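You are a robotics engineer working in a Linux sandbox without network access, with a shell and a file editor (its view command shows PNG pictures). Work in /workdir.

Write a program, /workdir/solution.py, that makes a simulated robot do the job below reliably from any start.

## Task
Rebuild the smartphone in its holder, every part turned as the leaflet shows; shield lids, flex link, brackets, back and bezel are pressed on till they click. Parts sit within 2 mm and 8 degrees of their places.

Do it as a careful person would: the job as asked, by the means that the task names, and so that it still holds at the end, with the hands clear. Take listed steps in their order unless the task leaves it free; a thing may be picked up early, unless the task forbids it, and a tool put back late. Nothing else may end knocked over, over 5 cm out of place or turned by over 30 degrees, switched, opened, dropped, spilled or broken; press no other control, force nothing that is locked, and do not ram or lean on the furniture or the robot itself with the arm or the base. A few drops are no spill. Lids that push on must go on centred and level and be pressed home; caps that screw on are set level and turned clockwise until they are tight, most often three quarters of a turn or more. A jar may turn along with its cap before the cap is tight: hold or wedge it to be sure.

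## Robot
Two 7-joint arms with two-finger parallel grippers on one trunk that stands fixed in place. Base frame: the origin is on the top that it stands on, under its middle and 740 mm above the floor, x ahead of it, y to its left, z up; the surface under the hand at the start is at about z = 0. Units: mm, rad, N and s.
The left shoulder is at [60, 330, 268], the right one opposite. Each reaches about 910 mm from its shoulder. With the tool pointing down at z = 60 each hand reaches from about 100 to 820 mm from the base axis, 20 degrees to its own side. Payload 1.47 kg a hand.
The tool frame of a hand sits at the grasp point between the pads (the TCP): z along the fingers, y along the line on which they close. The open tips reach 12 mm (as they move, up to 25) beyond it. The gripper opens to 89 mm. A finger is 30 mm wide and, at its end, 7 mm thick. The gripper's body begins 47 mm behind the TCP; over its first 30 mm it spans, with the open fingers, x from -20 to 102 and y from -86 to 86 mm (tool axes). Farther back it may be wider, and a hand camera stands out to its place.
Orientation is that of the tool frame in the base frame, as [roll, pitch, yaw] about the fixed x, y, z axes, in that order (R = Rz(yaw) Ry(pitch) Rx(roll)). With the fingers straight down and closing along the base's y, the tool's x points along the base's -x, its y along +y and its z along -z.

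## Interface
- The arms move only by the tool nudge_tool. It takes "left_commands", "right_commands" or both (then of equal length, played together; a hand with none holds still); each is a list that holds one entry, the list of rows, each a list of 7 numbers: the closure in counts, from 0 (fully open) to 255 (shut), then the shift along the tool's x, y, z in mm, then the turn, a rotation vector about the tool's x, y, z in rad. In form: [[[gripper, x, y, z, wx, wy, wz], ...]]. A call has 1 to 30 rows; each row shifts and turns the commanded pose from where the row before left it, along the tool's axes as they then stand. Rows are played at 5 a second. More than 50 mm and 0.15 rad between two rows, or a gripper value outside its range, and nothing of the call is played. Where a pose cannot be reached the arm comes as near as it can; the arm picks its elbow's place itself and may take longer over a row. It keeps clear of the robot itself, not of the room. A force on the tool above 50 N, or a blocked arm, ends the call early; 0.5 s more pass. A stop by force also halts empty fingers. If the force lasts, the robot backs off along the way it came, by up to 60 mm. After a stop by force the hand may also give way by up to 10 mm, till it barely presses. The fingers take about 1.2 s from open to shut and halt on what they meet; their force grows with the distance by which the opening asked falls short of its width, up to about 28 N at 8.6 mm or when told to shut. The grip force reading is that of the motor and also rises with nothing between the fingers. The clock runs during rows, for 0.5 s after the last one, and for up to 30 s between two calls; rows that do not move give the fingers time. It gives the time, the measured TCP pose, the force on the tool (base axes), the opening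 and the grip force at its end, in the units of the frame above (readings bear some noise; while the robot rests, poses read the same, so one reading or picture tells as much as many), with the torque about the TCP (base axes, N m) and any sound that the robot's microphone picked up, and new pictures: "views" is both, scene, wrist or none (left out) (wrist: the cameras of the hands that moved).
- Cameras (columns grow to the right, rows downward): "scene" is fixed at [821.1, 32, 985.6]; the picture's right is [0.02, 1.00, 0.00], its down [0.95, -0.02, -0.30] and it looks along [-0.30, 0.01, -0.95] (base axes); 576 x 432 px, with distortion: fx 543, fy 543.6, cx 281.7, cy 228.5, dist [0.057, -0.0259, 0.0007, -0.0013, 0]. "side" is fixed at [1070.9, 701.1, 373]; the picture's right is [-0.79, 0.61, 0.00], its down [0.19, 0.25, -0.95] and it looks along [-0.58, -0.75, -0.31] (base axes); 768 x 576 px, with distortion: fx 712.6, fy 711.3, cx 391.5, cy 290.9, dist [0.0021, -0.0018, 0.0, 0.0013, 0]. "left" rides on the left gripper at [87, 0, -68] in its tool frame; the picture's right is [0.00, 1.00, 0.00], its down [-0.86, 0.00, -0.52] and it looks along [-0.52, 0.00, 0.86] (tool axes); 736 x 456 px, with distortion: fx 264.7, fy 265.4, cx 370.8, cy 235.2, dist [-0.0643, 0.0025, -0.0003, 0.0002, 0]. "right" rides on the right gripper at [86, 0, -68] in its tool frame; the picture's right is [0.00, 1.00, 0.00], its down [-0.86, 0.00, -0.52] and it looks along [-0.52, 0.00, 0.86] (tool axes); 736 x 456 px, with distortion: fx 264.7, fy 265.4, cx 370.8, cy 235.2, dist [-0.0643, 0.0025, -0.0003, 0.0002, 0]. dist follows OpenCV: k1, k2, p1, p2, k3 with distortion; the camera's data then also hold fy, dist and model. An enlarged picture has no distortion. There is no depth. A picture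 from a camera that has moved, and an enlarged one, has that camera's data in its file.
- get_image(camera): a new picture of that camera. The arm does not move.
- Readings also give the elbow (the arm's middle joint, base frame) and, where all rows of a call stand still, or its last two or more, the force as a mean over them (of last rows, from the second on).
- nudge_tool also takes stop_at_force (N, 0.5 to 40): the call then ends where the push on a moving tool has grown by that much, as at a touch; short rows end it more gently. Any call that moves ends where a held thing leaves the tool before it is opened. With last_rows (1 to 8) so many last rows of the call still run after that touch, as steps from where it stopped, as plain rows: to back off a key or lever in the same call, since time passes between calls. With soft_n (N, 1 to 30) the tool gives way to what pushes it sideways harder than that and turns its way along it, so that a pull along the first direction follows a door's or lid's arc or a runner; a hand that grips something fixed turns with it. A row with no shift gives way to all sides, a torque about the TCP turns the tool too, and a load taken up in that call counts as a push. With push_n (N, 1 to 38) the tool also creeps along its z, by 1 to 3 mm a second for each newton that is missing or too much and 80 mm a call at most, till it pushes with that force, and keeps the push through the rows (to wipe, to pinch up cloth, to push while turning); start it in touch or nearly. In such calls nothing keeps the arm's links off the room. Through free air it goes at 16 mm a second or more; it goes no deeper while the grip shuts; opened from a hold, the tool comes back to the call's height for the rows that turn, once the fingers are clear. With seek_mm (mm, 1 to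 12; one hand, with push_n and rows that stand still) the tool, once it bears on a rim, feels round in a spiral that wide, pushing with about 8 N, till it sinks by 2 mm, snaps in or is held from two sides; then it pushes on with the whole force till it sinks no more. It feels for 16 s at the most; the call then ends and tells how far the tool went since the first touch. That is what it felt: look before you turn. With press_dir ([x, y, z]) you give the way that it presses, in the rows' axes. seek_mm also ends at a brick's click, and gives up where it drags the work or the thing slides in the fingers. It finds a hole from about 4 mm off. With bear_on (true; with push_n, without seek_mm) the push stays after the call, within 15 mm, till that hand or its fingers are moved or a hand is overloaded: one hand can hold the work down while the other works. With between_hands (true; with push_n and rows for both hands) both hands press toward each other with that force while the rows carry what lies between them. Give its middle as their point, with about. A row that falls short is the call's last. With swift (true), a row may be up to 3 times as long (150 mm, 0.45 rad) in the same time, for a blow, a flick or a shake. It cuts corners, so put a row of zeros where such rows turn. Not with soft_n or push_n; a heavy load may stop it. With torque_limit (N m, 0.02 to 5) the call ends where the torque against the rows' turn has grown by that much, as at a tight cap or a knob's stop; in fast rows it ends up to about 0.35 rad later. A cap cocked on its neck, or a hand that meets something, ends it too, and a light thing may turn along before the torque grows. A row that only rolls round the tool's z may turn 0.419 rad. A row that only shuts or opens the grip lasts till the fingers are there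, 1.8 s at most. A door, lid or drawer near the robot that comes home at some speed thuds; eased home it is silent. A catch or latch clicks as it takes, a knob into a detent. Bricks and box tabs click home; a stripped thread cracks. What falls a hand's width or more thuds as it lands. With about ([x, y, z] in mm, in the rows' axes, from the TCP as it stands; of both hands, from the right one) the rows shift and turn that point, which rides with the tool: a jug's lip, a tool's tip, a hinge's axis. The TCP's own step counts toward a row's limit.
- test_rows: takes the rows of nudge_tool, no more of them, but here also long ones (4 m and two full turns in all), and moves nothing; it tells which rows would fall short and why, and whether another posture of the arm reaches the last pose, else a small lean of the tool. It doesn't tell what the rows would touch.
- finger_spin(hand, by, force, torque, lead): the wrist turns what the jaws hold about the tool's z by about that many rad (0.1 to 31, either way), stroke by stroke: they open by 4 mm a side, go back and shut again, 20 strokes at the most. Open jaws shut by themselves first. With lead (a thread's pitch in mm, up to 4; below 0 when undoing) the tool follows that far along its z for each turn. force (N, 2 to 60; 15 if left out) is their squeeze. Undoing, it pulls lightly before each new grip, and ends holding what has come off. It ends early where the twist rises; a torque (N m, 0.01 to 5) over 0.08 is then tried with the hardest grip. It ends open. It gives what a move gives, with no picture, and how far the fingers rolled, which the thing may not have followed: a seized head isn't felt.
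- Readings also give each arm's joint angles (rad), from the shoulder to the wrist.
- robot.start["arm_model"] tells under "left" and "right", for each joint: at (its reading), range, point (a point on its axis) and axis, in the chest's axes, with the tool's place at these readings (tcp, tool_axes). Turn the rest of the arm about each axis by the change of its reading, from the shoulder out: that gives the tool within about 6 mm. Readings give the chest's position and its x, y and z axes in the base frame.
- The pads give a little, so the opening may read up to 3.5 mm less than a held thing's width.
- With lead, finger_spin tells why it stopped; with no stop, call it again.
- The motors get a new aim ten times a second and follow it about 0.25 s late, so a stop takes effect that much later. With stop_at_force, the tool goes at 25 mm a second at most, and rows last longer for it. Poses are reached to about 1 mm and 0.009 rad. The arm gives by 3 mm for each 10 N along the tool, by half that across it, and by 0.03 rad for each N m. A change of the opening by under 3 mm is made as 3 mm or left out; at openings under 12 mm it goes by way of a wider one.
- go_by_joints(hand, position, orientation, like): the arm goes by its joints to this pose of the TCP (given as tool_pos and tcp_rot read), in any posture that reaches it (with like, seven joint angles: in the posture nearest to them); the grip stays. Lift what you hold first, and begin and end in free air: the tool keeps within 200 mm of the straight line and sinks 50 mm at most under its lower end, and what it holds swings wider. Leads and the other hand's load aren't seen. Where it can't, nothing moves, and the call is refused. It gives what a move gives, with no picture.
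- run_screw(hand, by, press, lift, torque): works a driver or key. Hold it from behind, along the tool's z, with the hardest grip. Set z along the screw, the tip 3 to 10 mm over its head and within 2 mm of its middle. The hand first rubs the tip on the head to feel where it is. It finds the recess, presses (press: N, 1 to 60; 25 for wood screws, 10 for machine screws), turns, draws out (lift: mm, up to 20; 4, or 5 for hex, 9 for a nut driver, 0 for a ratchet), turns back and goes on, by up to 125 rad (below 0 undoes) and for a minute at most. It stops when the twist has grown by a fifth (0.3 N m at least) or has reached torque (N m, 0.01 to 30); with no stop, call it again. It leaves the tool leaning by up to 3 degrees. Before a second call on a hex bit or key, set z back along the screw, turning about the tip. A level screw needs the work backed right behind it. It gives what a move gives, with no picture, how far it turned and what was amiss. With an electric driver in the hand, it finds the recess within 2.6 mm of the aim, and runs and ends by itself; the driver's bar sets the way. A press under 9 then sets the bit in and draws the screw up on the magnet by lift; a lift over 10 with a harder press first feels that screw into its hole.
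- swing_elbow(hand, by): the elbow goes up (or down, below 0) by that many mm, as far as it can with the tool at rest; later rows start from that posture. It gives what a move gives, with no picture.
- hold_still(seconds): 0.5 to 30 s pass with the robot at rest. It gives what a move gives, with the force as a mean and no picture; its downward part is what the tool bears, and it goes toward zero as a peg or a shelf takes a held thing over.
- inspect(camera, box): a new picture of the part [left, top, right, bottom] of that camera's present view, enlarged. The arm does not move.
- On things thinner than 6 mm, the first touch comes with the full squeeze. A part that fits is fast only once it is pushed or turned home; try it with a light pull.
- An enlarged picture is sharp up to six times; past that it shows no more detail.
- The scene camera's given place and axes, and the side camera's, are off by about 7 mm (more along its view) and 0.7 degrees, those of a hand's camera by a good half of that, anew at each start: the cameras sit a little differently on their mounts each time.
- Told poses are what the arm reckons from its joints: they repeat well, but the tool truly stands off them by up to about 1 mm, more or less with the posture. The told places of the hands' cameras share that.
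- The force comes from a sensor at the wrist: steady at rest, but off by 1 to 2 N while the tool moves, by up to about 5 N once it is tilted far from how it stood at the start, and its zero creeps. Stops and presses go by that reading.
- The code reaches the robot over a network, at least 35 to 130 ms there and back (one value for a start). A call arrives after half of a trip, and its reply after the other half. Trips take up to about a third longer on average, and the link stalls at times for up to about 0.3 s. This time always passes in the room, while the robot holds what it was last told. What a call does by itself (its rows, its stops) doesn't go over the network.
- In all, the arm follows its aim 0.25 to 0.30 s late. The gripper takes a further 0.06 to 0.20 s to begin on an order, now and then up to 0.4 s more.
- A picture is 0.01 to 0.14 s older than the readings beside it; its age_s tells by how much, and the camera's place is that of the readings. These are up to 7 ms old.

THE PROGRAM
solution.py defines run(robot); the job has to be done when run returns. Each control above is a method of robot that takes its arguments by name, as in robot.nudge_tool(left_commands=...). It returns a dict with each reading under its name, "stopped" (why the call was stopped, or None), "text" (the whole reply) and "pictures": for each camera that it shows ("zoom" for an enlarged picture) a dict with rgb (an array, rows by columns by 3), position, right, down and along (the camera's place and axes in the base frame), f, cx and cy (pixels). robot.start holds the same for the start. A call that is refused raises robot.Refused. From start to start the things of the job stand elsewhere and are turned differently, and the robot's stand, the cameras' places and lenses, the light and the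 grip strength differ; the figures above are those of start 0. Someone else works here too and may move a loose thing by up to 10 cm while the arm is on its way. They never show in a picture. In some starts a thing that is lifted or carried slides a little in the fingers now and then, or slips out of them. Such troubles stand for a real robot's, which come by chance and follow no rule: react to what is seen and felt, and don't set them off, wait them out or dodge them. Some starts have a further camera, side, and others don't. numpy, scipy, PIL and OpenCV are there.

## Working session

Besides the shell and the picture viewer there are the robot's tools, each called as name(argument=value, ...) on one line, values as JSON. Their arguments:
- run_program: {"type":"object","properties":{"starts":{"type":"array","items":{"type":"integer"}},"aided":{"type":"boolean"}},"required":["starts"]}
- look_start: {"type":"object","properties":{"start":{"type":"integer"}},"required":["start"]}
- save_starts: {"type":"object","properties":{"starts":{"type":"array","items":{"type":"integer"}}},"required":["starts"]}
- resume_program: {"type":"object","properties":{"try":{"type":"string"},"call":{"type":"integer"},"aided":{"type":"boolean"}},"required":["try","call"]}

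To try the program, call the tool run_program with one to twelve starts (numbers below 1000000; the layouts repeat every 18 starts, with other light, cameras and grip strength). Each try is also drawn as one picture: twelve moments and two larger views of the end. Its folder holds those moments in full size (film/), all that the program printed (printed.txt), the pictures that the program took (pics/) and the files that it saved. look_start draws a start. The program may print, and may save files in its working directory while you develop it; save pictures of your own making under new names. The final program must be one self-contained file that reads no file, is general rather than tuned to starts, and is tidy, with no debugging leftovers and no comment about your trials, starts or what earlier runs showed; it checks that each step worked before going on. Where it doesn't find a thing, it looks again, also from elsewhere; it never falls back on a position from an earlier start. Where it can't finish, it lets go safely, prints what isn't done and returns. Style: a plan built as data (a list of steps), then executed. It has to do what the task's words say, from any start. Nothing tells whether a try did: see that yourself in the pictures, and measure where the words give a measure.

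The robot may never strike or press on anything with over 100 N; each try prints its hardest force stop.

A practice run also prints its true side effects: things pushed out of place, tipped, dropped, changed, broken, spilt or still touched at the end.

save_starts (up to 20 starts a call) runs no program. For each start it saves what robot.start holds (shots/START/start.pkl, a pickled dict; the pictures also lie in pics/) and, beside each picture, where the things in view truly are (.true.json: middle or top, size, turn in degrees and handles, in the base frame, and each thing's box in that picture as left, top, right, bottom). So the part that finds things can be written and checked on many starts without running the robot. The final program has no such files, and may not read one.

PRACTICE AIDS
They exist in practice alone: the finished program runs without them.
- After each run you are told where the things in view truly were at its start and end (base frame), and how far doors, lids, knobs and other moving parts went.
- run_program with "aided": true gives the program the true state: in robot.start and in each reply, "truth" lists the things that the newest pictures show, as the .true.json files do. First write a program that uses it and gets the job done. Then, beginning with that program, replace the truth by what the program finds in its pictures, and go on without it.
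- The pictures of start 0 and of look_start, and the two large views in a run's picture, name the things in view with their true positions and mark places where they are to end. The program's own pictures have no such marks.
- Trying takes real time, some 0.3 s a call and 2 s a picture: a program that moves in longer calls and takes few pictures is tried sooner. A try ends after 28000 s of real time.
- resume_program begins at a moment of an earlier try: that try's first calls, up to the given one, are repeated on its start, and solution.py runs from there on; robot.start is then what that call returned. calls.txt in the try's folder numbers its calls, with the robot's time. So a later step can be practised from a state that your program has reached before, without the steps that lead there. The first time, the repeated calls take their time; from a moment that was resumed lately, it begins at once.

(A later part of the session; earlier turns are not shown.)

```bash
cd /workdir; cat src/a_geom.py src/b_model.py
```

```text
"""Rebuild the smartphone in its holder, step by step as the leaflet shows."""
import copy
import itertools
from dataclasses import dataclass
from functools import cached_property, partial

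import cv2
import numpy as np
from scipy.spatial.transform import Rotation


class Setback(Exception):
    """A step did not work and may be tried anew."""


# ---------------------------------------------------------------- geometry

X, Y, Z = np.eye(3)


def unit(v):
    return v / np.maximum(np.linalg.norm(v, axis=-1, keepdims=True), 1e-12)


def turn(rotvec):
    return cv2.Rodrigues(np.asarray(rotvec, float))[0]


def rotvec_of(R):
    return Rotation.from_matrix(R).as_rotvec()


def wrap(angle, period=2 * np.pi):
    return (angle + period / 2) % period - period / 2


def apart(a, b):
    """The distance between two places as seen from above."""
    return np.hypot(a[0] - b[0], a[1] - b[1])


class Pose:
    """A rigid placement: axes R and origin p."""

    def __init__(self, p=(0, 0, 0), R=np.eye(3)):
        self.p, self.R = np.array(p, float), np.array(R, float)

    def __matmul__(self, other):
        return Pose(self.p + self.R @ other.p, self.R @ other.R)

    def __call__(self, points):
        return np.asarray(points, float) @ self.R.T + self.p

    @property
    def inv(self):
        return Pose(-self.R.T @ self.p, self.R.T)

    @property
    def yaw(self):
        return np.arctan2(self.R[1, 0], self.R[0, 0])

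    @property
    def tilt(self):
        return np.arccos(np.clip(self.R[2, 2], -1, 1))

    def moved(self, shift, rotvec=(0, 0, 0)):
        """Shifted and turned about its own origin, both in the outer axes."""
        return Pose(self.p + shift, turn(rotvec) @ self.R)


def flat(x, y, z, yaw=0.0):
    return Pose((x, y, z), turn(yaw * Z))


@dataclass
class Block:
    """An oriented box that hides things or stands in the way."""
    pose: Pose
    half: np.ndarray

    def corners(self):
        return self.pose(np.array(list(itertools.product((-1, 1), repeat=3))) * self.half)

    def distance(self, points):
        return np.linalg.norm(np.maximum(np.abs(self.pose.inv(points)) - self.half, 0), axis=-1)

    def crossed(self, points, eye, margin=0.0):
        """Which of the lines from the points to the eye pass through the box."""
        local = self.pose.inv
        a = local(points)
        d = local(eye) - a
        d[np.abs(d) < 1e-9] = 1e-9
        t = np.stack([(s * (self.half + margin) - a) / d for s in (-1, 1)])
        enter, leave = t.min(0).max(1), t.max(0).min(1)
        return (enter < leave) & (leave > 0) & (enter < 1)

    def headroom(self, points, margin):
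        """How far the points can sink before one that is within margin of the box's outline meets its top."""
        local = flat(*self.pose.p, self.pose.yaw).inv
        half = np.abs(local.R @ self.pose.R) @ self.half
        q = local(points)
        return np.min(q[np.all(np.abs(q[:, :2]) < half[:2] + margin, axis=1), 2], initial=np.inf) - half[2]


def headroom(points, blocks, margin):
    middle = points.mean(0)
    radius = np.linalg.norm(points - middle, axis=1).max() + 2 * margin
    return min((b.headroom(points, margin) for b in blocks
                if np.hypot(*(b.pose.p - middle)[:2]) < radius + np.linalg.norm(b.half)), default=np.inf)


def block(pose, lo, hi):
    lo, hi = np.array(lo, float), np.array(hi, float)
    return Block(pose @ Pose((lo + hi) / 2), np.abs(hi - lo) / 2)


class View:
    """An undistorted picture from a hand's camera, with the boxes that stand before it."""

    def __init__(self, picture, tool, camera, zoom, blocks):
        self.tool, self.told_f, self.blocks = tool, picture["f"], blocks
        self.centre = np.array([picture["cx"], picture["cy"]]) - 0.5
        self.rgb = cv2.GaussianBlur(np.asarray(picture["rgb"], np.float32), (0, 0), 0.7)
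        self.size = np.array(self.rgb.shape[1::-1])
        self.correct(camera, zoom)

    @cached_property
    def field(self):
        return cv2.GaussianBlur(edge_field(np.sqrt(self.rgb + 10), 0.02), (0, 0), 2)

    def correct(self, camera, zoom):
        self.pose, self.f = self.tool @ camera, self.told_f * zoom

    def relative_to(self, pose):
        """The same view in the axes of a pose."""
        view = copy.copy(self)
        view.pose, view.blocks = pose.inv @ self.pose, [Block(pose.inv @ b.pose, b.half) for b in self.blocks]
        return view

    def project(self, points):
        q = (points - self.pose.p) @ self.pose.R
        return self.centre + self.f * q[..., :2] / np.maximum(q[..., 2:], 1.0)

    def pixels_per_mm(self, point):
        return self.f / max((point - self.pose.p) @ self.pose.R[:, 2], 1.0)

    def inside(self, pixels, border=4):
        return np.all((pixels > border) & (pixels < self.size - 1 - border), axis=-1)

    def sees(self, points, blocks=(), margin=0.4):
        seen = self.inside(self.project(points))
        for b in (*self.blocks, *blocks):
            seen &= ~b.crossed(points, self.pose.p, margin)
        return seen

    def hidden(self, pixels):
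        """Which pixels show the boxes that stand before the camera."""
        mask = np.zeros(self.size[::-1], np.uint8)
        for b in self.blocks:
            outline = cv2.convexHull(np.clip(self.project(b.corners()), -9999, 9999).astype(np.int32))
            cv2.fillConvexPoly(mask, outline, 1)
        cells = np.clip(pixels, 0, self.size - 1).astype(int)
        return cv2.dilate(mask, np.ones((9, 9)))[cells[..., 1], cells[..., 0]] > 0

    def sample(self, pixels):
        shape = pixels.shape[:-1]
        grid = pixels.reshape(shape[0], -1, 2).astype(np.float32)
        out = cv2.remap(self.rgb, grid, None, cv2.INTER_LINEAR, borderMode=cv2.BORDER_REPLICATE)
        return out.reshape(*shape, 3)


# ---------------------------------------------------------------- shapes and their edges

@dataclass
class Box:
    """A solid piece of a thing; bevel is the radius of its edges, corner that of its outline."""
    x: float
    y: float
    w: float
    h: float
    z0: float
    z1: float
    colour: str = None
    bevel: float = 0.0
    corner: float = 0.0
    outline: bool = True

    def placed(self, pose):
        return block(pose, (self.x - self.w / 2, self.y - self.h / 2, self.z0),
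                     (self.x + self.w / 2, self.y + self.h / 2, self.z1))


@dataclass
class Mark:
    """A patch on top of a thing: a rectangle, or a disc of diameter w where h is None; a disc may stand proud."""
    x: float
    y: float
    w: float
    h: float
    z: float
    colour: str = None
    sides: str = "+x-x+y-y"
    proud: float = 0.0

    def holds(self, points, margin):
        d = np.abs(points[:, :2] - (self.x, self.y))
        if self.h is None:
            return np.hypot(*d.T) < self.w / 2 + margin
        return np.all(d < np.array([self.w, self.h]) / 2 + margin, axis=1)


def spread(length, step):
    count = max(2, int(round(length / step)))
    return ((np.arange(count) + 0.5) / count - 0.5) * length


class Shape:
    """The edges and colours by which a thing is recognised. Its origin is the middle of its underside."""

    def __init__(self, *pieces, step=None, trust=0.4):
        """trust is how much its outline counts against the edges of its marks."""
        self.boxes = [p for p in pieces if isinstance(p, Box)]
        self.marks = [p for p in pieces if isinstance(p, Mark)]
        lo = np.min([(b.x - b.w / 2, b.y - b.h / 2, b.z0) for b in self.boxes], axis=0)
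        hi = np.max([(b.x + b.w / 2, b.y + b.h / 2, b.z1) for b in self.boxes], axis=0)
        self.size, self.middle = hi - lo, (hi + lo) / 2
        self.radius = np.hypot(*self.size[:2]) / 2
        step = step or float(np.clip(self.radius / 14, 0.7, 2.0))
        rows = []
        for index, piece in enumerate(pieces):
            edges = self._box_edges if isinstance(piece, Box) else self._mark_edges
            rows += [np.hstack([*row, index]) for row in edges(piece, step)]
        rows = np.array(rows)
        self.point, self.along, self.face_a, self.face_b = (rows[:, i:i + 3] for i in (0, 3, 6, 9))
        self.bevel, self.is_mark, self.piece = rows[:, 12], rows[:, 13] > 0, rows[:, 14].astype(int)
        self.pieces, self.trust = pieces, trust
        self.opaque = [(pieces.index(box), own) for box, own in zip(self.boxes, self.blocks(Pose()))
                       if len(self.boxes) > 1 and (box.outline or box.colour)]
        rows = np.array([np.hstack([*row, index]) for index, piece in enumerate(pieces) if piece.colour
                         for row in self._surface(piece, 1.5 * step)]).reshape(-1, 7)
        for index, mark in enumerate(pieces):
            if isinstance(mark, Mark):
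                rows = rows[~(mark.holds(rows, 0.4) & (rows[:, 5] > 0) & (rows[:, 6] < index))]
        self.dot, self.facing, self.owner = rows[:, :3], rows[:, 3:6], rows[:, 6].astype(int)

    @staticmethod
    def _surface(piece, step):
        if isinstance(piece, Mark):
            dots = np.array([(piece.x + x, piece.y + y, piece.z) for x in spread(piece.w - 0.8, step)
                             for y in spread((piece.h or piece.w) - 0.8, step)])
            return [(dot, Z) for dot in dots[piece.holds(dots, -0.4)]]
        middle = np.array([piece.x, piece.y, (piece.z0 + piece.z1) / 2])
        size = np.array([piece.w, piece.h, piece.z1 - piece.z0])
        return [(middle + sign * size * out / 2 + a * np.roll(out, 1) + b * np.roll(out, 2), sign * out)
                for out in np.eye(3) for sign in (-1, 1)
                for a in spread(0.85 * size @ np.roll(out, 1), step) for b in spread(0.85 * size @ np.roll(out, 2), step)]

    @staticmethod
    def _box_edges(box, step):
        if not box.outline:
            return
        middle = np.array([box.x, box.y, (box.z0 + box.z1) / 2])
        half = np.array([box.w, box.h, box.z1 - box.z0]) / 2
        corner = max(box.corner, box.bevel)
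        for k, (i, j) in enumerate(((1, 2), (0, 2), (0, 1))):
            radius, end = (corner, box.bevel) if k == 2 else (box.bevel, corner)
            length = 2 * (half[k] - end) - 0.6
            if length < 1.0:
                continue
            for si, sj in itertools.product((-1, 1), repeat=2):
                a, b, along = si * np.eye(3)[i], sj * np.eye(3)[j], np.eye(3)[k]
                base = middle + a * (half[i] - radius) + b * (half[j] - radius)
                for t in spread(length, step):
                    yield base + t * along, along, a, b, radius, 0

    @staticmethod
    def _mark_edges(mark, step):
        middle = np.array([mark.x, mark.y, mark.z])
        if mark.h is None:
            for angle in spread(2 * np.pi, min(2 * step / mark.w, 1.0)):
                out = np.array([np.cos(angle), np.sin(angle), 0])
                yield middle + out * mark.w / 2, np.cross(Z, out), Z, out, 0, not mark.proud
                if mark.proud:
                    yield middle + out * mark.w / 2 - mark.proud * Z, np.cross(Z, out), -Z, out, 0, 0
            return
        for name, out, depth, length in (("+x", X, mark.w, mark.h), ("-x", -X, mark.w, mark.h),
                                         ("+y", Y, mark.h, mark.w), ("-y", -Y, mark.h, mark.w)):
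            if name in mark.sides:
                for t in spread(length - min(1.0, length / 3), step):
                    yield middle + out * depth / 2 + t * np.cross(Z, out), np.cross(Z, out), Z, out, 0, 1

    def bounds(self, pose):
        return Block(pose @ Pose(self.middle), self.size / 2)

    def blocks(self, pose):
        return [box.placed(pose) for box in self.boxes]

    def contour(self, eye):
        """Index, place and outward direction of the edge points that show from an eye in the shape's axes."""
        sight = unit(eye - self.point)
        a, b = np.sum(sight * self.face_a, 1), np.sum(sight * self.face_b, 1)
        shown = np.where(self.is_mark, a > 0.2, a * b < 0)
        out = unit(np.cross(self.along, sight))
        out *= np.sign(np.sum(out * (self.face_b + self.face_a * ~self.is_mark[:, None]), 1))[:, None]
        points = self.point + out * self.bevel[:, None]
        index = np.flatnonzero(shown & self._clear(points + 0.3 * (sight + out), self.piece, eye))
        return index, points[index], out[index]

    def _clear(self, points, owners, eye):
        clear = np.ones(len(points), bool)
        for index, own in self.opaque:
            clear &= ~own.crossed(points, eye, -0.1) | (owners == index)
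        return clear

    def colours(self, view, pose, blocks=()):
        """For each coloured piece that shows: the name of its colour, and the colours that the view has there."""
        eye = pose.inv(view.pose.p)
        shown = (np.sum(unit(eye - self.dot) * self.facing, 1) > 0.3) & self._clear(self.dot, self.owner, eye)
        shown &= view.sees(pose(self.dot), blocks)
        return [(self.pieces[index].colour, view.sample(view.project(pose(self.dot[shown & (self.owner == index)]))))
                for index in np.unique(self.owner[shown])]


@dataclass
class Edges:
    """Edge points of a shape and where a view shows them."""
    view: View
    trust: np.ndarray
    points: np.ndarray
    normals: np.ndarray
    found: np.ndarray
    weight: np.ndarray

    def misses(self, pose):
        return np.sum((self.view.project(pose(self.points)) - self.found) * self.normals, 1)


def find_edges(view, shape, pose, reach, blocks=()):
    """Look across every visible edge of the shape, up to reach pixels away, for the step in colour."""
    index, points, out = shape.contour(pose.inv(view.pose.p))
    seen = view.sees(pose(points), blocks)
    index, points, out = index[seen], points[seen], out[seen]
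    pixels = view.project(pose(points))
    if not len(index):
        return Edges(view, np.zeros(0), points, pixels, pixels, np.zeros(0))
    along = unit(view.project(pose(points + 0.1 * shape.along[index])) - pixels)
    normals = along[:, ::-1] * (1, -1)
    normals *= np.sign(np.sum((view.project(pose(points + out)) - pixels) * normals, 1))[:, None]
    t = np.arange(-np.ceil(reach) - 1.5, np.ceil(reach) + 1.6, 0.5)
    line = pixels[:, None] + normals[:, None] * t[:, None]
    profile = sum(view.sample(line + k * along[:, None]) for k in (-2, -1, 0, 1, 2)) / 5
    slope = np.linalg.norm(profile[:, 3:] - profile[:, :-3], axis=2)
    t = (t[3:] + t[:-3]) / 2
    left, peak, right = slope[:, :-2], slope[:, 1:-1], slope[:, 2:]
    merit = np.where((peak >= left) & (peak >= right), np.sqrt(peak) * np.exp(-0.5 * (t[1:-1] / reach) ** 2), 0)
    row, k = np.arange(len(index)), merit.argmax(1)
    left, peak, right = left[row, k], peak[row, k], right[row, k]
    shift = t[1:-1][k] + 0.5 * np.clip(0.5 * (left - right) / np.minimum(left - 2 * peak + right, -1e-6), -1, 1)
    weight = np.clip((peak - 3) / 9, 0, 1) * (merit[row, k] > 0)
    trust = np.where(shape.is_mark[index], 1, shape.trust)
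    return Edges(view, trust, points, normals, pixels + normals * shift[:, None], weight)


def solve(misses, x, weight, prior, scale, rounds=2):
    """Robust least squares: misses(x) in pixels, with prior(x) in standard deviations."""
    for _ in range(rounds):
        def both(y):
            return np.concatenate([misses(y), prior(y)])
        r = both(x)
        J = np.column_stack([(both(x + 1e-5 * e) - r) / 1e-5 for e in np.eye(len(x))])
        step, w = np.zeros(len(x)), np.ones(len(r))
        for _ in range(5):
            w[:len(weight)] = weight / (1 + ((r + J @ step)[:len(weight)] / scale) ** 2) / scale ** 2 / 4
            step = -np.linalg.solve(J.T @ (J * w[:, None]) + 1e-9 * np.eye(len(x)), J.T @ (w * r))
        x = x + step
    return x


def fit(views, shape, pose, slack=(3, 3, 3, 0.1, 0.1, 0.2), reaches=(6, 3, 2, 1.5), blocks=(), riders=()):
    """The pose at which the shape's edges match the views, and the share of them that do.

    slack tells how far (mm, rad, outer axes) the answer may stray from the given pose;
    riders are further shapes, each with its place on the first.
    """
    members = [(shape, Pose()), *riders]
    middle = Pose(shape.middle)

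    def placed(x):
        return (pose @ middle).moved(x[:3], x[3:]) @ middle.inv

    def misses(x):
        whole = placed(x)
        return np.concatenate([e.misses(whole @ place) for e, place in edges])

    x = np.zeros(6)
    for reach in reaches:
        solids = [member.blocks(placed(x) @ place) for member, place in members]
        edges = [(find_edges(view, member, placed(x) @ place, reach,
                             [*blocks, *(b for other in solids if other is not own for b in other)]), place)
                 for view in views for (member, place), own in zip(members, solids)]
        weight = np.concatenate([e.weight * e.trust for e, _ in edges])
        if len(weight) < 8:
            return pose, 0.0
        x = solve(misses, x, weight, lambda y: y / slack, reach / 3, rounds=1)
    hits = [e.weight * (np.abs(e.misses(placed(x) @ place)) < 0.8 + 0.12 * e.view.pixels_per_mm(pose.p))
            for e, place in edges]
    return placed(x), float(np.concatenate(hits).mean())


NEUTRAL = np.array([-0.06, 0.02])
HUES = {"black": (0, 0), "silver": (0, 0), "white": (0, 0), "gold": (0.17, -0.72), "copper": (0.43, -0.62),
        "red": (0.9, 0), "purple": (0.2, 0.42), "blue": (-0.28, 0.4), "teal": (-0.8, 0), "green": (-0.4, -0.16)}


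def likeness(name, rgb):
    """How well (0 to 1) colours suit their name; glare may wash a colour out."""
    hue, light = np.array(HUES[name]), rgb.max(1)
    tint = np.log((rgb[:, ::2] + 8) / (rgb[:, 1:2] + 8)) - NEUTRAL
    strength = np.clip(tint @ hue / (hue @ hue + 1e-9), np.interp(light, (190, 245), (0.5, 0)), 1.8)
    suits = np.exp(-0.5 * np.sum((tint - strength[:, None] * hue) ** 2, 1) / (0.16 + 0.1 * strength * np.linalg.norm(hue)) ** 2)
    if name == "black":
        return suits * np.interp(light, (120, 190), (1, 0))
    return suits * (1 if hue.any() else np.interp(light, (50, 100), (0, 1)))


def colour_score(views, shape, pose, blocks=()):
    """How well the views show the shape's colours in their places; small pieces count for more than their size."""
    pieces = [likeness(*piece) for view in views for piece in shape.colours(view, pose, blocks)]
    weights = np.sqrt([len(piece) for piece in pieces])
    return float(weights @ [piece.mean() for piece in pieces] / weights.sum()) if pieces else 0.0
```

```bash
cd /workdir; cat src/c_parts.py src/d_0kin.py
```

```text
# ---------------------------------------------------------------- the phone, as the leaflet shows it
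# Places are in the frame's axes: x to the right, y to the top end, z up from the frame's face.

POCKET_DEPTH, PLAY, BOARD_TOP, GUIDE_HEIGHT = 2.2, 0.25, 3.4, 2.1
FRAME_HEIGHT, STAND_HEIGHT = 26.0, 9.0
SIGNS = (-1, 1)


@dataclass(eq=False)
class Part:
    """A part and how it goes in."""
    name: str
    shape: Shape
    seat: tuple
    turns: int = 2                  # ways round that look alike
    clicks: bool = False
    tippy: bool = False             # a finger that meets it may flip it out of its seat
    tall: bool = False              # it can be taken again from the rim of its seat
    depth: float = 3.5              # how far the finger tips reach down its sides
    rim: float = POCKET_DEPTH       # height of the walls that guide it
    sides: tuple = (0, 1, 2, 3)     # quarter turns of the hand in which it may be taken
    spots: tuple = ((0, 0),)        # where it is pressed
    bodies: list = None             # what the fingers may take
    base: "Part" = None             # the loose part that bears its guides
    top: float = None               # height at which it is pressed
    foot: tuple = None              # what goes between the walls

    def __post_init__(self):
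        self.bodies = self.bodies or self.shape.boxes[:1]
        self.foot = self.foot or (self.bodies[0].w, self.bodies[0].h)
        self.top = self.top or self.shape.size[2]

    def seats(self):
        return [flat(*self.seat, 2 * np.pi * k / self.turns) for k in range(self.turns)]

    @property
    def large(self):
        return self.shape.radius > 20

    def corners(self):
        return np.array([(i * self.foot[0] / 2, j * self.foot[1] / 2, 0) for i in SIGNS for j in SIGNS])

    def misfit(self, pose, goal):
        """The largest sideways error of a corner of its foot."""
        return np.abs(goal.inv(pose(self.corners())) - self.corners())[:, :2].max()

    def offset(self, pose):
        """How far a corner of its foot is from its place, given its pose in the frame's axes; height counts less."""
        errors = (seat.inv(pose(self.corners())) - self.corners() for seat in self.seats())
        return min(np.abs(error * (1, 1, 0.65)).max() for error in errors)


def guide(x, y, w, h, z, height=GUIDE_HEIGHT, colour=None):
    return Box(x, y, w, h, z, z + height, colour, outline=False)


def corner_guides(x, y, w, h, z, height=GUIDE_HEIGHT, colour=None):
    return [piece for i in SIGNS for j in SIGNS for piece in (
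        guide(x + i * (w / 2 + 1), y + j * (h / 2 - 0.6), 1.4, 4.4, z, height, colour),
        guide(x + i * (w / 2 - 0.6), y + j * (h / 2 + 1), 4.4, 1.4, z, height, colour))]


def socket(y):
    return [Mark(0, y, 10.05, 2.6, BOARD_TOP + 0.1, "gold"),
            *(guide(i * 6.5, y, 1.4, 7, BOARD_TOP, colour="black") for i in SIGNS)]


def module(name, x, y, w, h, height, colour, *marks):
    shape = Shape(Box(0, 0, w, h, 0, height, colour, bevel=0.85), *marks)
    return Part(name, shape, (x, y, -POCKET_DEPTH), turns=4 if w == h else 2, tippy=True, tall=True)


def lens(diameter):
    return [Box(0, 0, 0.8 * diameter, 0.8 * diameter, 5.2, 6.75, outline=False),
            Mark(0, 0, diameter, None, 6.75, "black", proud=1.55), Mark(0, 0, 0.48 * diameter, None, 6.8, "blue")]


def board(name, x, y, w, h, rim, colour, *pieces):
    shape = Shape(Box(0, 0, w + 2 * rim, h + 2 * rim, POCKET_DEPTH, BOARD_TOP, colour, bevel=0.3, corner=1.3),
                  Box(0, 0, w, h, 0, POCKET_DEPTH, outline=False), *pieces)
    return Part(name, shape, (x, y, -POCKET_DEPTH), turns=1, depth=3.0, sides=(1, 3), foot=(w, h))


def lid(name, x, w, h, colour):
    shape = Shape(Box(0, 0, w, h, 0, 3, colour, bevel=0.6),
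                  *(Mark(i * (w / 2 - 3), j * (h / 2 - 3), 1.2, None, 3.05) for i in SIGNS for j in SIGNS))
    return Part(name, shape, (x, 39, BOARD_TOP - POCKET_DEPTH), clicks=True, depth=3.1, base=MAIN_BOARD)


def bracket(name, y, h, colour):
    shape = Shape(Box(0, 0, 59.4, h, 4.4, 5.4, colour, bevel=0.2),
                  *(Box(i * 28.7, 0, 2, h, 0, 4.4, colour, bevel=0.2) for i in SIGNS))
    return Part(name, shape, (0, y, 0), clicks=True, tall=True, sides=(1, 3), bodies=[Box(0, 0, 59.4, h, 0, 5.4)])


EARPIECE = module("earpiece", 20.5, 59, 12, 9, 5, "white", Mark(0, 0, 8.05, 5.05, 5.1, "black"))
FRONT_CAMERA = module("front camera", 8, 59, 8, 10, 6, "black", Mark(0, 0, 5.05, 6.05, 6.1, "copper"))
WIDE_CAMERA = module("wide camera", -4.5, 59, 12, 12, 5.2, "gold", *lens(8.5))
MAIN_CAMERA = module("main camera", -20, 59, 14, 14, 5.2, "silver", *lens(10.6))
CHARGING_BOARD = board("charging board", 0, -57, 20, 14, 1, "blue", *socket(4),
                       Box(0, -5.5, 8.9, 6.9, BOARD_TOP, 6, "silver", bevel=0.9))
JACK = module("headphone jack", 19, -57, 9, 16, 5.7, "blue", Mark(0, 0, 3.05, 12.05, 5.8, "gold"))
RINGER = module("ringer", -20, -57, 13, 16, 5.7, "black", Mark(0, 0, 9.05, 11.05, 5.8, "silver"))
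VIBRATOR = module("vibration unit", 23, -35, 10, 13, 5, "silver", Mark(0, 0, 10, 3.05, 5.1, "red", "+y-y"))
ANTENNA = module("antenna", 23, -14.5, 8, 20, 5, "purple", Mark(0, 0, 2.05, 16.05, 5.1, "gold"))
FINGERPRINT = module("fingerprint sensor", 23, 6, 11, 11, 5.4, "gold", Mark(0, 0, 8, None, 5.5, "black"))
MAIN_BOARD = board("main board", 0, 34, 50, 26, 2, "green", *socket(-10.5),
                   Mark(-13, 5, 14.05, 9.05, BOARD_TOP + 0.1, "black"),
                   Mark(14, 5, 9.05, 7.05, BOARD_TOP + 0.1, "black"),
                   *corner_guides(-13, 5, 20, 13, BOARD_TOP, colour="gold"),
                   *corner_guides(14, 5, 15, 11, BOARD_TOP, colour="gold"))
BATTERY = Part("battery", Shape(Box(0, 0, 42, 60, 0, 5, "black", bevel=0.8), Mark(0, 26.5, 42, 7, 5.1, "gold", "-y")),
               (-6, -15, -1.8), turns=1, rim=1.8)
PLUGS = [Box(0, i * 38.25, 11, 7, 0, 3, "black", bevel=0.4) for i in SIGNS]
FLEX = Part("flex link", Shape(*PLUGS, *(Mark(0, plug.y, 9.05, 5.05, 3.1, "silver") for plug in PLUGS),
                               Box(0, 0, 9, 69.5, 2.6, 2.9, "copper")),
            (0, -14.75, BOARD_TOP - POCKET_DEPTH), clicks=True, depth=3.3, sides=(1, 3),
            spots=((0, 0), (0, 38.25), (0, -38.25)), bodies=PLUGS, foot=(11, 83.5))
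SMALL_LID = lid("small shield lid", 14, 15, 11, "copper")
LARGE_LID = lid("large shield lid", -13, 20, 13, "silver")
BLACK_BRACKET = bracket("black bracket", -54, 13.7, "black")
SILVER_BRACKET = bracket("silver bracket", 23.8, 8.6, "silver")
BACK = Part("back", Shape(Box(0, 0, 64, 140, 0, 6.7, "teal", bevel=0.5, corner=2.5),
                          Mark(-20, 59, 11, None, 6.75, "black"), Mark(-4.5, 59, 8.9, None, 6.75, "black"),
                          Mark(23, 6, 9, None, 6.75), *corner_guides(-12.25, 59, 33, 17, 6.7, 1.4), trust=0.1),
            (0, 0, 0), turns=1, clicks=True, tall=True, depth=5, top=6.7)
BEZEL = Part("bezel", Shape(Box(0, 0, 33, 17, 0, 2.6, "black", bevel=0.5, corner=3),
                            *(Mark(i * 7.75, 0, d, None, z) for i in SIGNS for d, z in ((11.1, 2.6), (7.8, 3.0)))),
             (-12.25, 59, 6.7), clicks=True, depth=3.1, rim=1.4)

LEAFLET = [
    (EARPIECE, FRONT_CAMERA, WIDE_CAMERA, MAIN_CAMERA),
    (CHARGING_BOARD, JACK, RINGER),
    (VIBRATOR, ANTENNA, FINGERPRINT),
    (MAIN_BOARD,),
    (BATTERY,),
    (SMALL_LID, LARGE_LID, FLEX),
    (BLACK_BRACKET, SILVER_BRACKET),
    (BACK,),
    (BEZEL,),
]
PARTS = [part for panel in LEAFLET for part in panel]

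FRAME = Shape(
    Box(0, 0, 64, 140, -6, 0, outline=False),
    Box(0, 0, 110, 190, -26, -14, bevel=0.85, corner=6),
    *(Box(0, i * 76, 39, 12, -14, -1, outline=False) for i in SIGNS),
    Box(0, -91, 16, 18, -14, 2, outline=False),
    *(guide(i * 30, y, 1.4, 4, 0) for i in SIGNS for y in (48, -43)),
    *(guide(i * 12, j * 68, 3.2, 1.4, 0) for i in SIGNS for j in SIGNS),
    *(Mark(*p.seat[:2], p.foot[0] + 2 * PLAY, p.foot[1] + 2 * PLAY, 0) for p in PARTS if not p.clicks),
    step=1.5)
HOLDER = Shape(*FRAME.pieces, Mark(0, 0, 68, 144, 0), step=2)

SHEET = Shape(Box(0, 0, 420, 297, 0, 0.1, outline=False), Mark(0, 0, 420, 297, 0), step=8)
SHEET_LEAN = Pose(10 * Z, turn(np.pi / 2 * Z) @ turn(1.035 * X)) @ Pose((0, 148.5, 0))


# ---------------------------------------------------------------- an arm's joints
# Links are stood in for by balls (x, y, z, radius): the left upper arm from its shoulder, the hand from the TCP.

UPPER_ARM = np.array([(0, -45, z, 68) for z in range(0, 151, 25)] + [(0, 0, z, 55) for z in range(100, 301, 25)])
HAND = np.array([*((x, y, z, radius) for x, z, radius in ((0, -55, 22), (78, -72, 26)) for y in (-30, 0, 30)),
                 (0, -20, -105, 40), (0, 20, -105, 40), (0, 0, -160, 48), (0, 0, -235, 60)])
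WRIST_RADIUS = 65.0


class Chain:
    """The kinematics of one arm, from the robot's own description of it."""

    def __init__(self, start, side):
        model, chest = start["arm_model"][side], Pose(start["chest position"], np.transpose(start["chest axes"]))
        self.points, self.axes = chest(model["point"]), unit(np.array(model["axis"]) @ chest.R.T)
        self.at, self.limits = np.array(model["at"]), np.array(model["range"])
        self.rest = chest @ Pose(model["tcp"], Rotation.from_matrix(np.transpose(model["tool_axes"])).as_matrix())
        self.shoulder, self.sign = self.points[1], np.sign(self.points[1][1])

    def shifts(self, joints):
        """How each link has moved from where the description has it."""
        turns = [turn(axis * angle) for axis, angle in zip(self.axes, joints - self.at)]
        return [*itertools.accumulate((Pose(p - R @ p, R) for p, R in zip(self.points, turns)), Pose.__matmul__)]

    def tool(self, joints):
        return self.shifts(joints)[-1] @ self.rest

    def balls(self, joints):
        """The middles and radii of the balls that stand in for the upper arm, the wrist and the hand."""
        shifts = self.shifts(joints)
        upper = Pose(self.shoulder, turn(self.axes[0] * joints[0]) @ turn(joints[1] * Y) * (1, self.sign, 1))
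        middles = upper(UPPER_ARM[:, :3]), shifts[4](self.points[5]), (shifts[-1] @ self.rest)(HAND[:, :3])
        return np.vstack(middles), np.r_[UPPER_ARM[:, 3], WRIST_RADIUS, HAND[:, 3]]

    def room(self, joints, obstacle):
        middles, radii = self.balls(joints)
        return np.min(obstacle.distance(middles) - radii)

    def under_wrist(self, joints):
        return self.shifts(joints)[4](self.points[5])[2] - WRIST_RADIUS

    def solve(self, tool, swivel):
        """The joint angles for a tool pose with the third joint at swivel, or None; at 0 the elbow is up."""
        dx, dy, _ = tool.p - self.shoulder
        bearing = np.arctan2(dy, dx)
        joints = np.array([-self.sign * bearing - 0.7 * swivel, 0.4, swivel, 1.8, 0, 0.9,
                           self.sign * wrap(heading(tool) - bearing - np.pi)])
        for _ in range(20):
            shifts = self.shifts(joints)
            now = shifts[-1] @ self.rest
            error = np.r_[tool.p - now.p, 300 * rotvec_of(tool.R @ now.R.T)]
            if np.abs(error).max() < 0.5:
                joints = wrap(joints)
                spare = np.minimum(joints - self.limits[:, 0], self.limits[:, 1] - joints)
                return joints if spare.min() > 0.1 else None
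            axes = np.array([s.R @ axis for s, axis in zip(shifts, self.axes)])
            levers = now.p - [s(point) for s, point in zip(shifts, self.points)]
            J = np.hstack([np.cross(axes, levers), 300 * axes]).T * (np.arange(7) != 2)
            step = np.linalg.solve(J.T @ J + 30 * np.eye(7), J.T @ error)
            joints = joints + step / max(1, np.abs(step).max() / 0.5)
        return None
```

```bash
cd /workdir; cat src/d_arm.py
```

```text
# ---------------------------------------------------------------- an arm and its hand

DOWN = np.diag([-1.0, 1.0, -1.0])
FULL_WIDTH, TIP_THICKNESS, WRIST_LENGTH, REACH = 88.8, 5.7, 247.0, 705.0
ANGLE_STEP = np.radians(0.5)
SWIVELS = (0, -0.3, -0.6, 0.3, -0.9, 0.6, -1.2)
SAFE_HEIGHT, SAFE_ROOM = 52.0, 18.0


def tip_length(width):
    """How far the finger tips reach beyond the TCP; the fingers swing on 55 mm links."""
    return np.sqrt(55 ** 2 - (width / 2 - 8.94) ** 2) - 30.04


def upright(x, y, z, yaw, pitch=0.0):
    """A tool pose with the fingers down; at yaw 0 the camera is on the robot's side, and pitch lowers it."""
    return Pose((x, y, z), turn(yaw * Z) @ DOWN @ turn(-pitch * Y))


def heading(tool):
    return np.arctan2(-tool.R[0, 1], tool.R[1, 1])


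def lowest(tool):
    """The height of the hand's lowest point."""
    return min(tool([(-16, 0, 25), (16, 0, 25)])[:, 2].min(), np.min(tool(HAND[:, :3])[:, 2] - HAND[:, 3]))


def raised(tool):
    """The pose, lifted where needed to clear everything on the table."""
    return tool.moved(max(0, SAFE_HEIGHT - lowest(tool)) * Z)


def finger_blocks(tool, width):
    tip = tip_length(width)
    return [block(tool, (-x, s * (width / 2 + y0), tip - z0), (x, s * (width / 2 + y1), tip - z1))
            for s in SIGNS for x, y0, y1, z0, z1 in ((15, 0, 7, 0, 45), (8, 7, 13, 7.5, 45), (12, 0, 28, 40, 70))]


def finger_soles(width, spread_by=0.0):
    """Points on the lower faces of the fingers and their ribs (tool axes), swept as they open by spread_by."""
    faces = [(16, 0, 7, 0), (8, 7, 13, 7.5), (16, 0, 7, 8), (16, 0, 7, 16)]
    return np.array([(x, s * (width / 2 + y), tip_length(width) - up)
                     for s in SIGNS for half, near, far, up in faces for x in np.linspace(-half, half, 21)
                     for y in np.linspace(near, far + spread_by / 2, 6 if up < 8 else 2)])


def nearest_on(line, pose):
    """The pose on a chain of rows that is nearest to the given one."""
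    between = [a.moved(t * (b.p - a.p), t * rotvec_of(b.R @ a.R.T))
               for a, b in zip(line, line[1:]) for t in np.linspace(0, 1, 41)]
    return min(between, key=lambda q: np.linalg.norm(q.p - pose.p) + 30 * np.linalg.norm(q.R - pose.R))


class Arm:
    """One arm: keeps the commanded pose, plans its moves, and takes pictures with the hand's camera."""

    def __init__(self, robot, side):
        self.robot, self.side, self.reply = robot, side, robot.start
        self.chain = Chain(robot.start, side)
        self.shoulder, self.sign = self.chain.shoulder, self.chain.sign
        self.aim, self.closure, self.heard = self.pose, 0, False
        self.lens = robot.start["pictures"][side]
        axes = Rotation.from_matrix(np.column_stack([self.lens[k] for k in ("right", "down", "along")]))
        self.camera = self.pose.inv @ Pose(self.lens["position"], axes.as_matrix())
        self.zoom, self.tip_error = 1.0, 0.0
        self.leaflet = None

    def read(self, name):
        return np.array(self.reply[f"{self.side}_{name}"], float)

    @property
    def pose(self):
        return Pose(self.read("tool_pos"), Rotation.from_euler("xyz", self.read("tcp_rot")).as_matrix())

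    @property
    def width(self):
        return float(self.read("width"))

    @property
    def opening(self):
        """The opening that the fingers were last told."""
        return FULL_WIDTH * (1 - self.closure / 255)

    @property
    def holding(self):
        return self.read("grip_force") > 6 and self.width > 2

    @property
    def tip_height(self):
        return self.pose((0, 0, tip_length(self.width) + self.tip_error))[2]

    def outward(self, place):
        """The yaw at which the last joint is in the middle of its range, with the camera on the far side."""
        return np.arctan2(*(place - self.shoulder)[1::-1]) + np.pi

    def stretch(self, tool):
        """By how many mm a tool pose lies beyond the arm's reach."""
        return np.linalg.norm(tool((0, 0, -WRIST_LENGTH)) - self.shoulder) - REACH

    def crowding(self, joints):
        """A cost for coming near the leaflet."""
        return (max(0, SAFE_ROOM - self.chain.room(joints, self.leaflet)) / 10) ** 2 if self.leaflet else 0.0

    def postures(self, tool):
        """The joint angles that reach a tool pose on the arm's own side of the table, each after its cost."""
        stretch = self.stretch(tool)
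        for swivel in SWIVELS if stretch < 0 and tool.p[1] * self.sign > -220 else ():
            joints = self.chain.solve(tool, swivel)
            if joints is not None and self.chain.under_wrist(joints) > SAFE_HEIGHT:
                yield (self.crowding(joints) + 0.3 * abs(swivel) + max(0, abs(joints[6]) - 2.1) ** 2
                       + max(0, stretch + 60) / 100), joints

    def strain(self, tool):
        """The cost of the best posture for a tool pose; it is infinite out of reach."""
        best = np.inf
        for cost, joints in self.postures(tool):
            best = min(best, cost)
            if not self.crowding(joints):
                break
        return best

    def route(self, start, end):
        """The cost and the stops of a way between two postures that neither sags nor brushes the leaflet."""
        floor = min(SAFE_HEIGHT, *(lowest(self.chain.tool(q)) for q in (start, end))) - 4
        back, middle = np.array([0, -0.12, 0, 0, 0, 0.12, 0]), (start + end) / 2
        shoulder_first = np.r_[end[0], start[1:]]
        found = []
        for vias in ([], [middle + back], [middle + 2 * back], [middle + 3.5 * back],
                     [start + 3 * back, end + 3 * back], [shoulder_first + back]):
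            stops = [start, *vias, end]
            line = [a + t * (b - a) for a, b in zip(stops, stops[1:]) for t in np.arange(1, 11) / 10]
            sag = max(0, floor - min(min(lowest(self.chain.tool(q)), self.chain.under_wrist(q)) for q in line))
            found.append((max(map(self.crowding, line)) + sag + 0.2 * len(vias), stops[1:]))
            if found[-1][0] <= self.crowding(end) + 0.4:
                break
        return min(found, key=lambda item: item[0])

    def jump(self, goal, low):
        """Go by the joints to the goal, in a posture that also suits the pose low that is to follow."""
        start, ways = self.read("joint angles"), []
        for cost, joints in sorted(self.postures(low), key=lambda item: item[0]):
            end = self.chain.solve(goal, joints[2])
            if end is not None and (len(ways) < 2 or cost < min(way[0] for way in ways)):
                detour, stops = self.route(start, end)
                ways.append((cost + detour, stops))
        for _, stops in sorted(ways, key=lambda way: way[0]):
            if _ > 1.5: log('   jump cost', round(_, 1), stops, goal.p)  # DEV
            try:
                for joints in stops:
                    tool = goal if joints is stops[-1] else self.chain.tool(joints)
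                    self.note(self.robot.go_by_joints(
                        hand=self.side, position=tool.p.tolist(), like=joints.tolist(),
                        orientation=Rotation.from_matrix(tool.R).as_euler("xyz").tolist()))
                    self.aim = self.pose if self.reply["stopped"] else tool
                    if self.reply["stopped"]:
                        return False
                if np.abs(self.read("joint angles") - joints).max() > 0.25: log('   posture off', self.read("joint angles"), joints)  # DEV
                return True
            except self.robot.Refused:
                log('   refused', sys.exc_info()[1], start, stops)  # DEV
                continue
        raise Setback(f"the {self.side} arm has no way there")

    def travel(self, goal, low=None):
        """Go up to a height that clears everything, across, and down to the goal."""
        start, end = raised(self.aim), raised(goal)
        if np.linalg.norm(end.p - start.p) < 45 and np.linalg.norm(end.R - start.R) < 0.3:
            arrived = self.go(start, end, goal, still=2)
        else:
            arrived = ((start.p[2] - self.aim.p[2] < 1 or self.go(start, still=0))
                       and self.jump(end, low or goal) and self.go(goal, still=2))
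        if not arrived:
            raise Setback(f"the {self.side} arm was stopped: {self.reply['stopped']}")

    def note(self, reply):
        self.reply = reply
        self.heard |= "snap" in reply["text"]
        odd(reply)  # DEV

    def play(self, poses=(), still=1, openings=(), **options):
        """Go through the poses, one row each, and rest; tells whether all rows were played.

        openings gives the fingers' opening for the first rows.
        """
        poses = [*poses] or [self.aim]
        poses += poses[-1:] * still
        for i in range(0, len(poses), 30):
            rows, line = [], [self.aim, *poses[i:i + 30]]
            for number, pose in enumerate(poses[i:i + 30], i):
                if number < len(openings):
                    self.set_opening(openings[number])
                step, self.aim = self.aim.inv @ pose, pose
                rows.append([self.closure, *step.p.tolist(), *rotvec_of(step.R).tolist()])
            self.note(self.robot.nudge_tool(**{f"{self.side}_commands": [rows]}, **options))
            if self.reply["stopped"]:
                self.aim = self.pose if "now the measured" in self.reply["text"] else nearest_on(line, self.pose)
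                return False
        return True

    def go(self, *goals, stride=30.0, still=1, **options):
        """Go in straight lines through the goals."""
        poses = []
        for start, goal in zip((self.aim, *goals), goals):
            shift, rotvec = goal.p - start.p, rotvec_of(goal.R @ start.R.T)
            count = np.ceil(max(np.linalg.norm(shift) / stride, np.linalg.norm(rotvec) / 0.14) - 1e-6)
            poses += [start.moved(t * shift, t * rotvec) for t in np.arange(1, count + 1) / max(count, 1)]
        return self.play(poses, still, **options)

    def rise(self, by):
        return self.go(self.aim.moved(by * Z), still=2)

    def feel(self, by, stride=2.0):
        """Go down till something is met, and stay in touch with it; tells whether anything was.

        The force reading wavers while the arm moves, so a touch only counts if it lasts at rest.
        """
        end, free = self.aim.moved(-by * Z), self.read("force")[2]
        for _ in range(6):
            if self.aim.p[2] < end.p[2] + 0.5 or self.go(end, stride=stride, still=0, stop_at_force=2.5):
                return False
            self.rise(-1)
            if self.read("force")[2] - free > 1.2:
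                break
            log('     false touch', round(self.aim.p[2] - end.p[2], 1), round(self.read("force")[2] - free, 1))  # DEV
        return True

    def set_opening(self, width):
        """Takes effect with the next rows."""
        self.closure = int(np.clip(round(255 * (1 - width / FULL_WIDTH)), 0, 255))

    def grip(self, width):
        """Move the fingers to an opening and let them come to rest."""
        self.set_opening(width)
        self.play(still=0)
        self.play(still=2)

    def viewpoint(self, target, yaw, distance, slant, pitch=0.0):
        """A tool pose within reach whose camera sees the target, slant rad ahead of straight down."""
        tool = upright(0, 0, 0, yaw, pitch)
        sight = turn(yaw * Z) @ (np.sin(slant), 0, -np.cos(slant))
        tool = raised(tool.moved(target - distance * sight - (tool @ self.camera).p))
        while self.stretch(tool) > -15:
            tool = tool.moved(5 * unit((self.shoulder - tool.p) * (1, 1, 0)))
        return tool

    def face(self, target, yaws, distance, slant, pitch=0.0):
        """Go to a viewpoint at the first of the yaws that comes easily."""
        tools = [self.viewpoint(target, yaw, distance, slant, pitch) for yaw in yaws]
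        self.travel(tools[np.argmin([self.strain(tool) + 0.25 * rank for rank, tool in enumerate(tools)])])

    def look(self, points, margin=10.0):
        """An enlarged picture of the room around the points."""
        q = (self.pose @ self.camera).inv(np.atleast_2d(points))
        pixels = (self.lens["cx"], self.lens["cy"]) + self.lens["f"] * q[:, :2] / np.maximum(q[:, 2:], 10)
        size = np.array(self.lens["rgb"].shape[1::-1])
        need = np.ptp(pixels, axis=0) + 2 * margin * self.lens["f"] / max(q[:, 2].min(), 10)
        half = size / 2 * np.clip(np.max(need / size), 1 / 6, 1)
        middle = np.clip((pixels.min(0) + pixels.max(0)) / 2, half, size - half)
        box = [int(round(v)) for v in (*(middle - half), *(middle + half))]
        picture = self.robot.inspect(camera=self.side, box=box)["pictures"]["zoom"]
        return View(picture, self.pose, self.camera, self.zoom, finger_blocks(self.pose, self.width))

    def look_at(self, shape, pose, margin=12.0):
        return self.look(shape.bounds(pose).corners(), margin)
```

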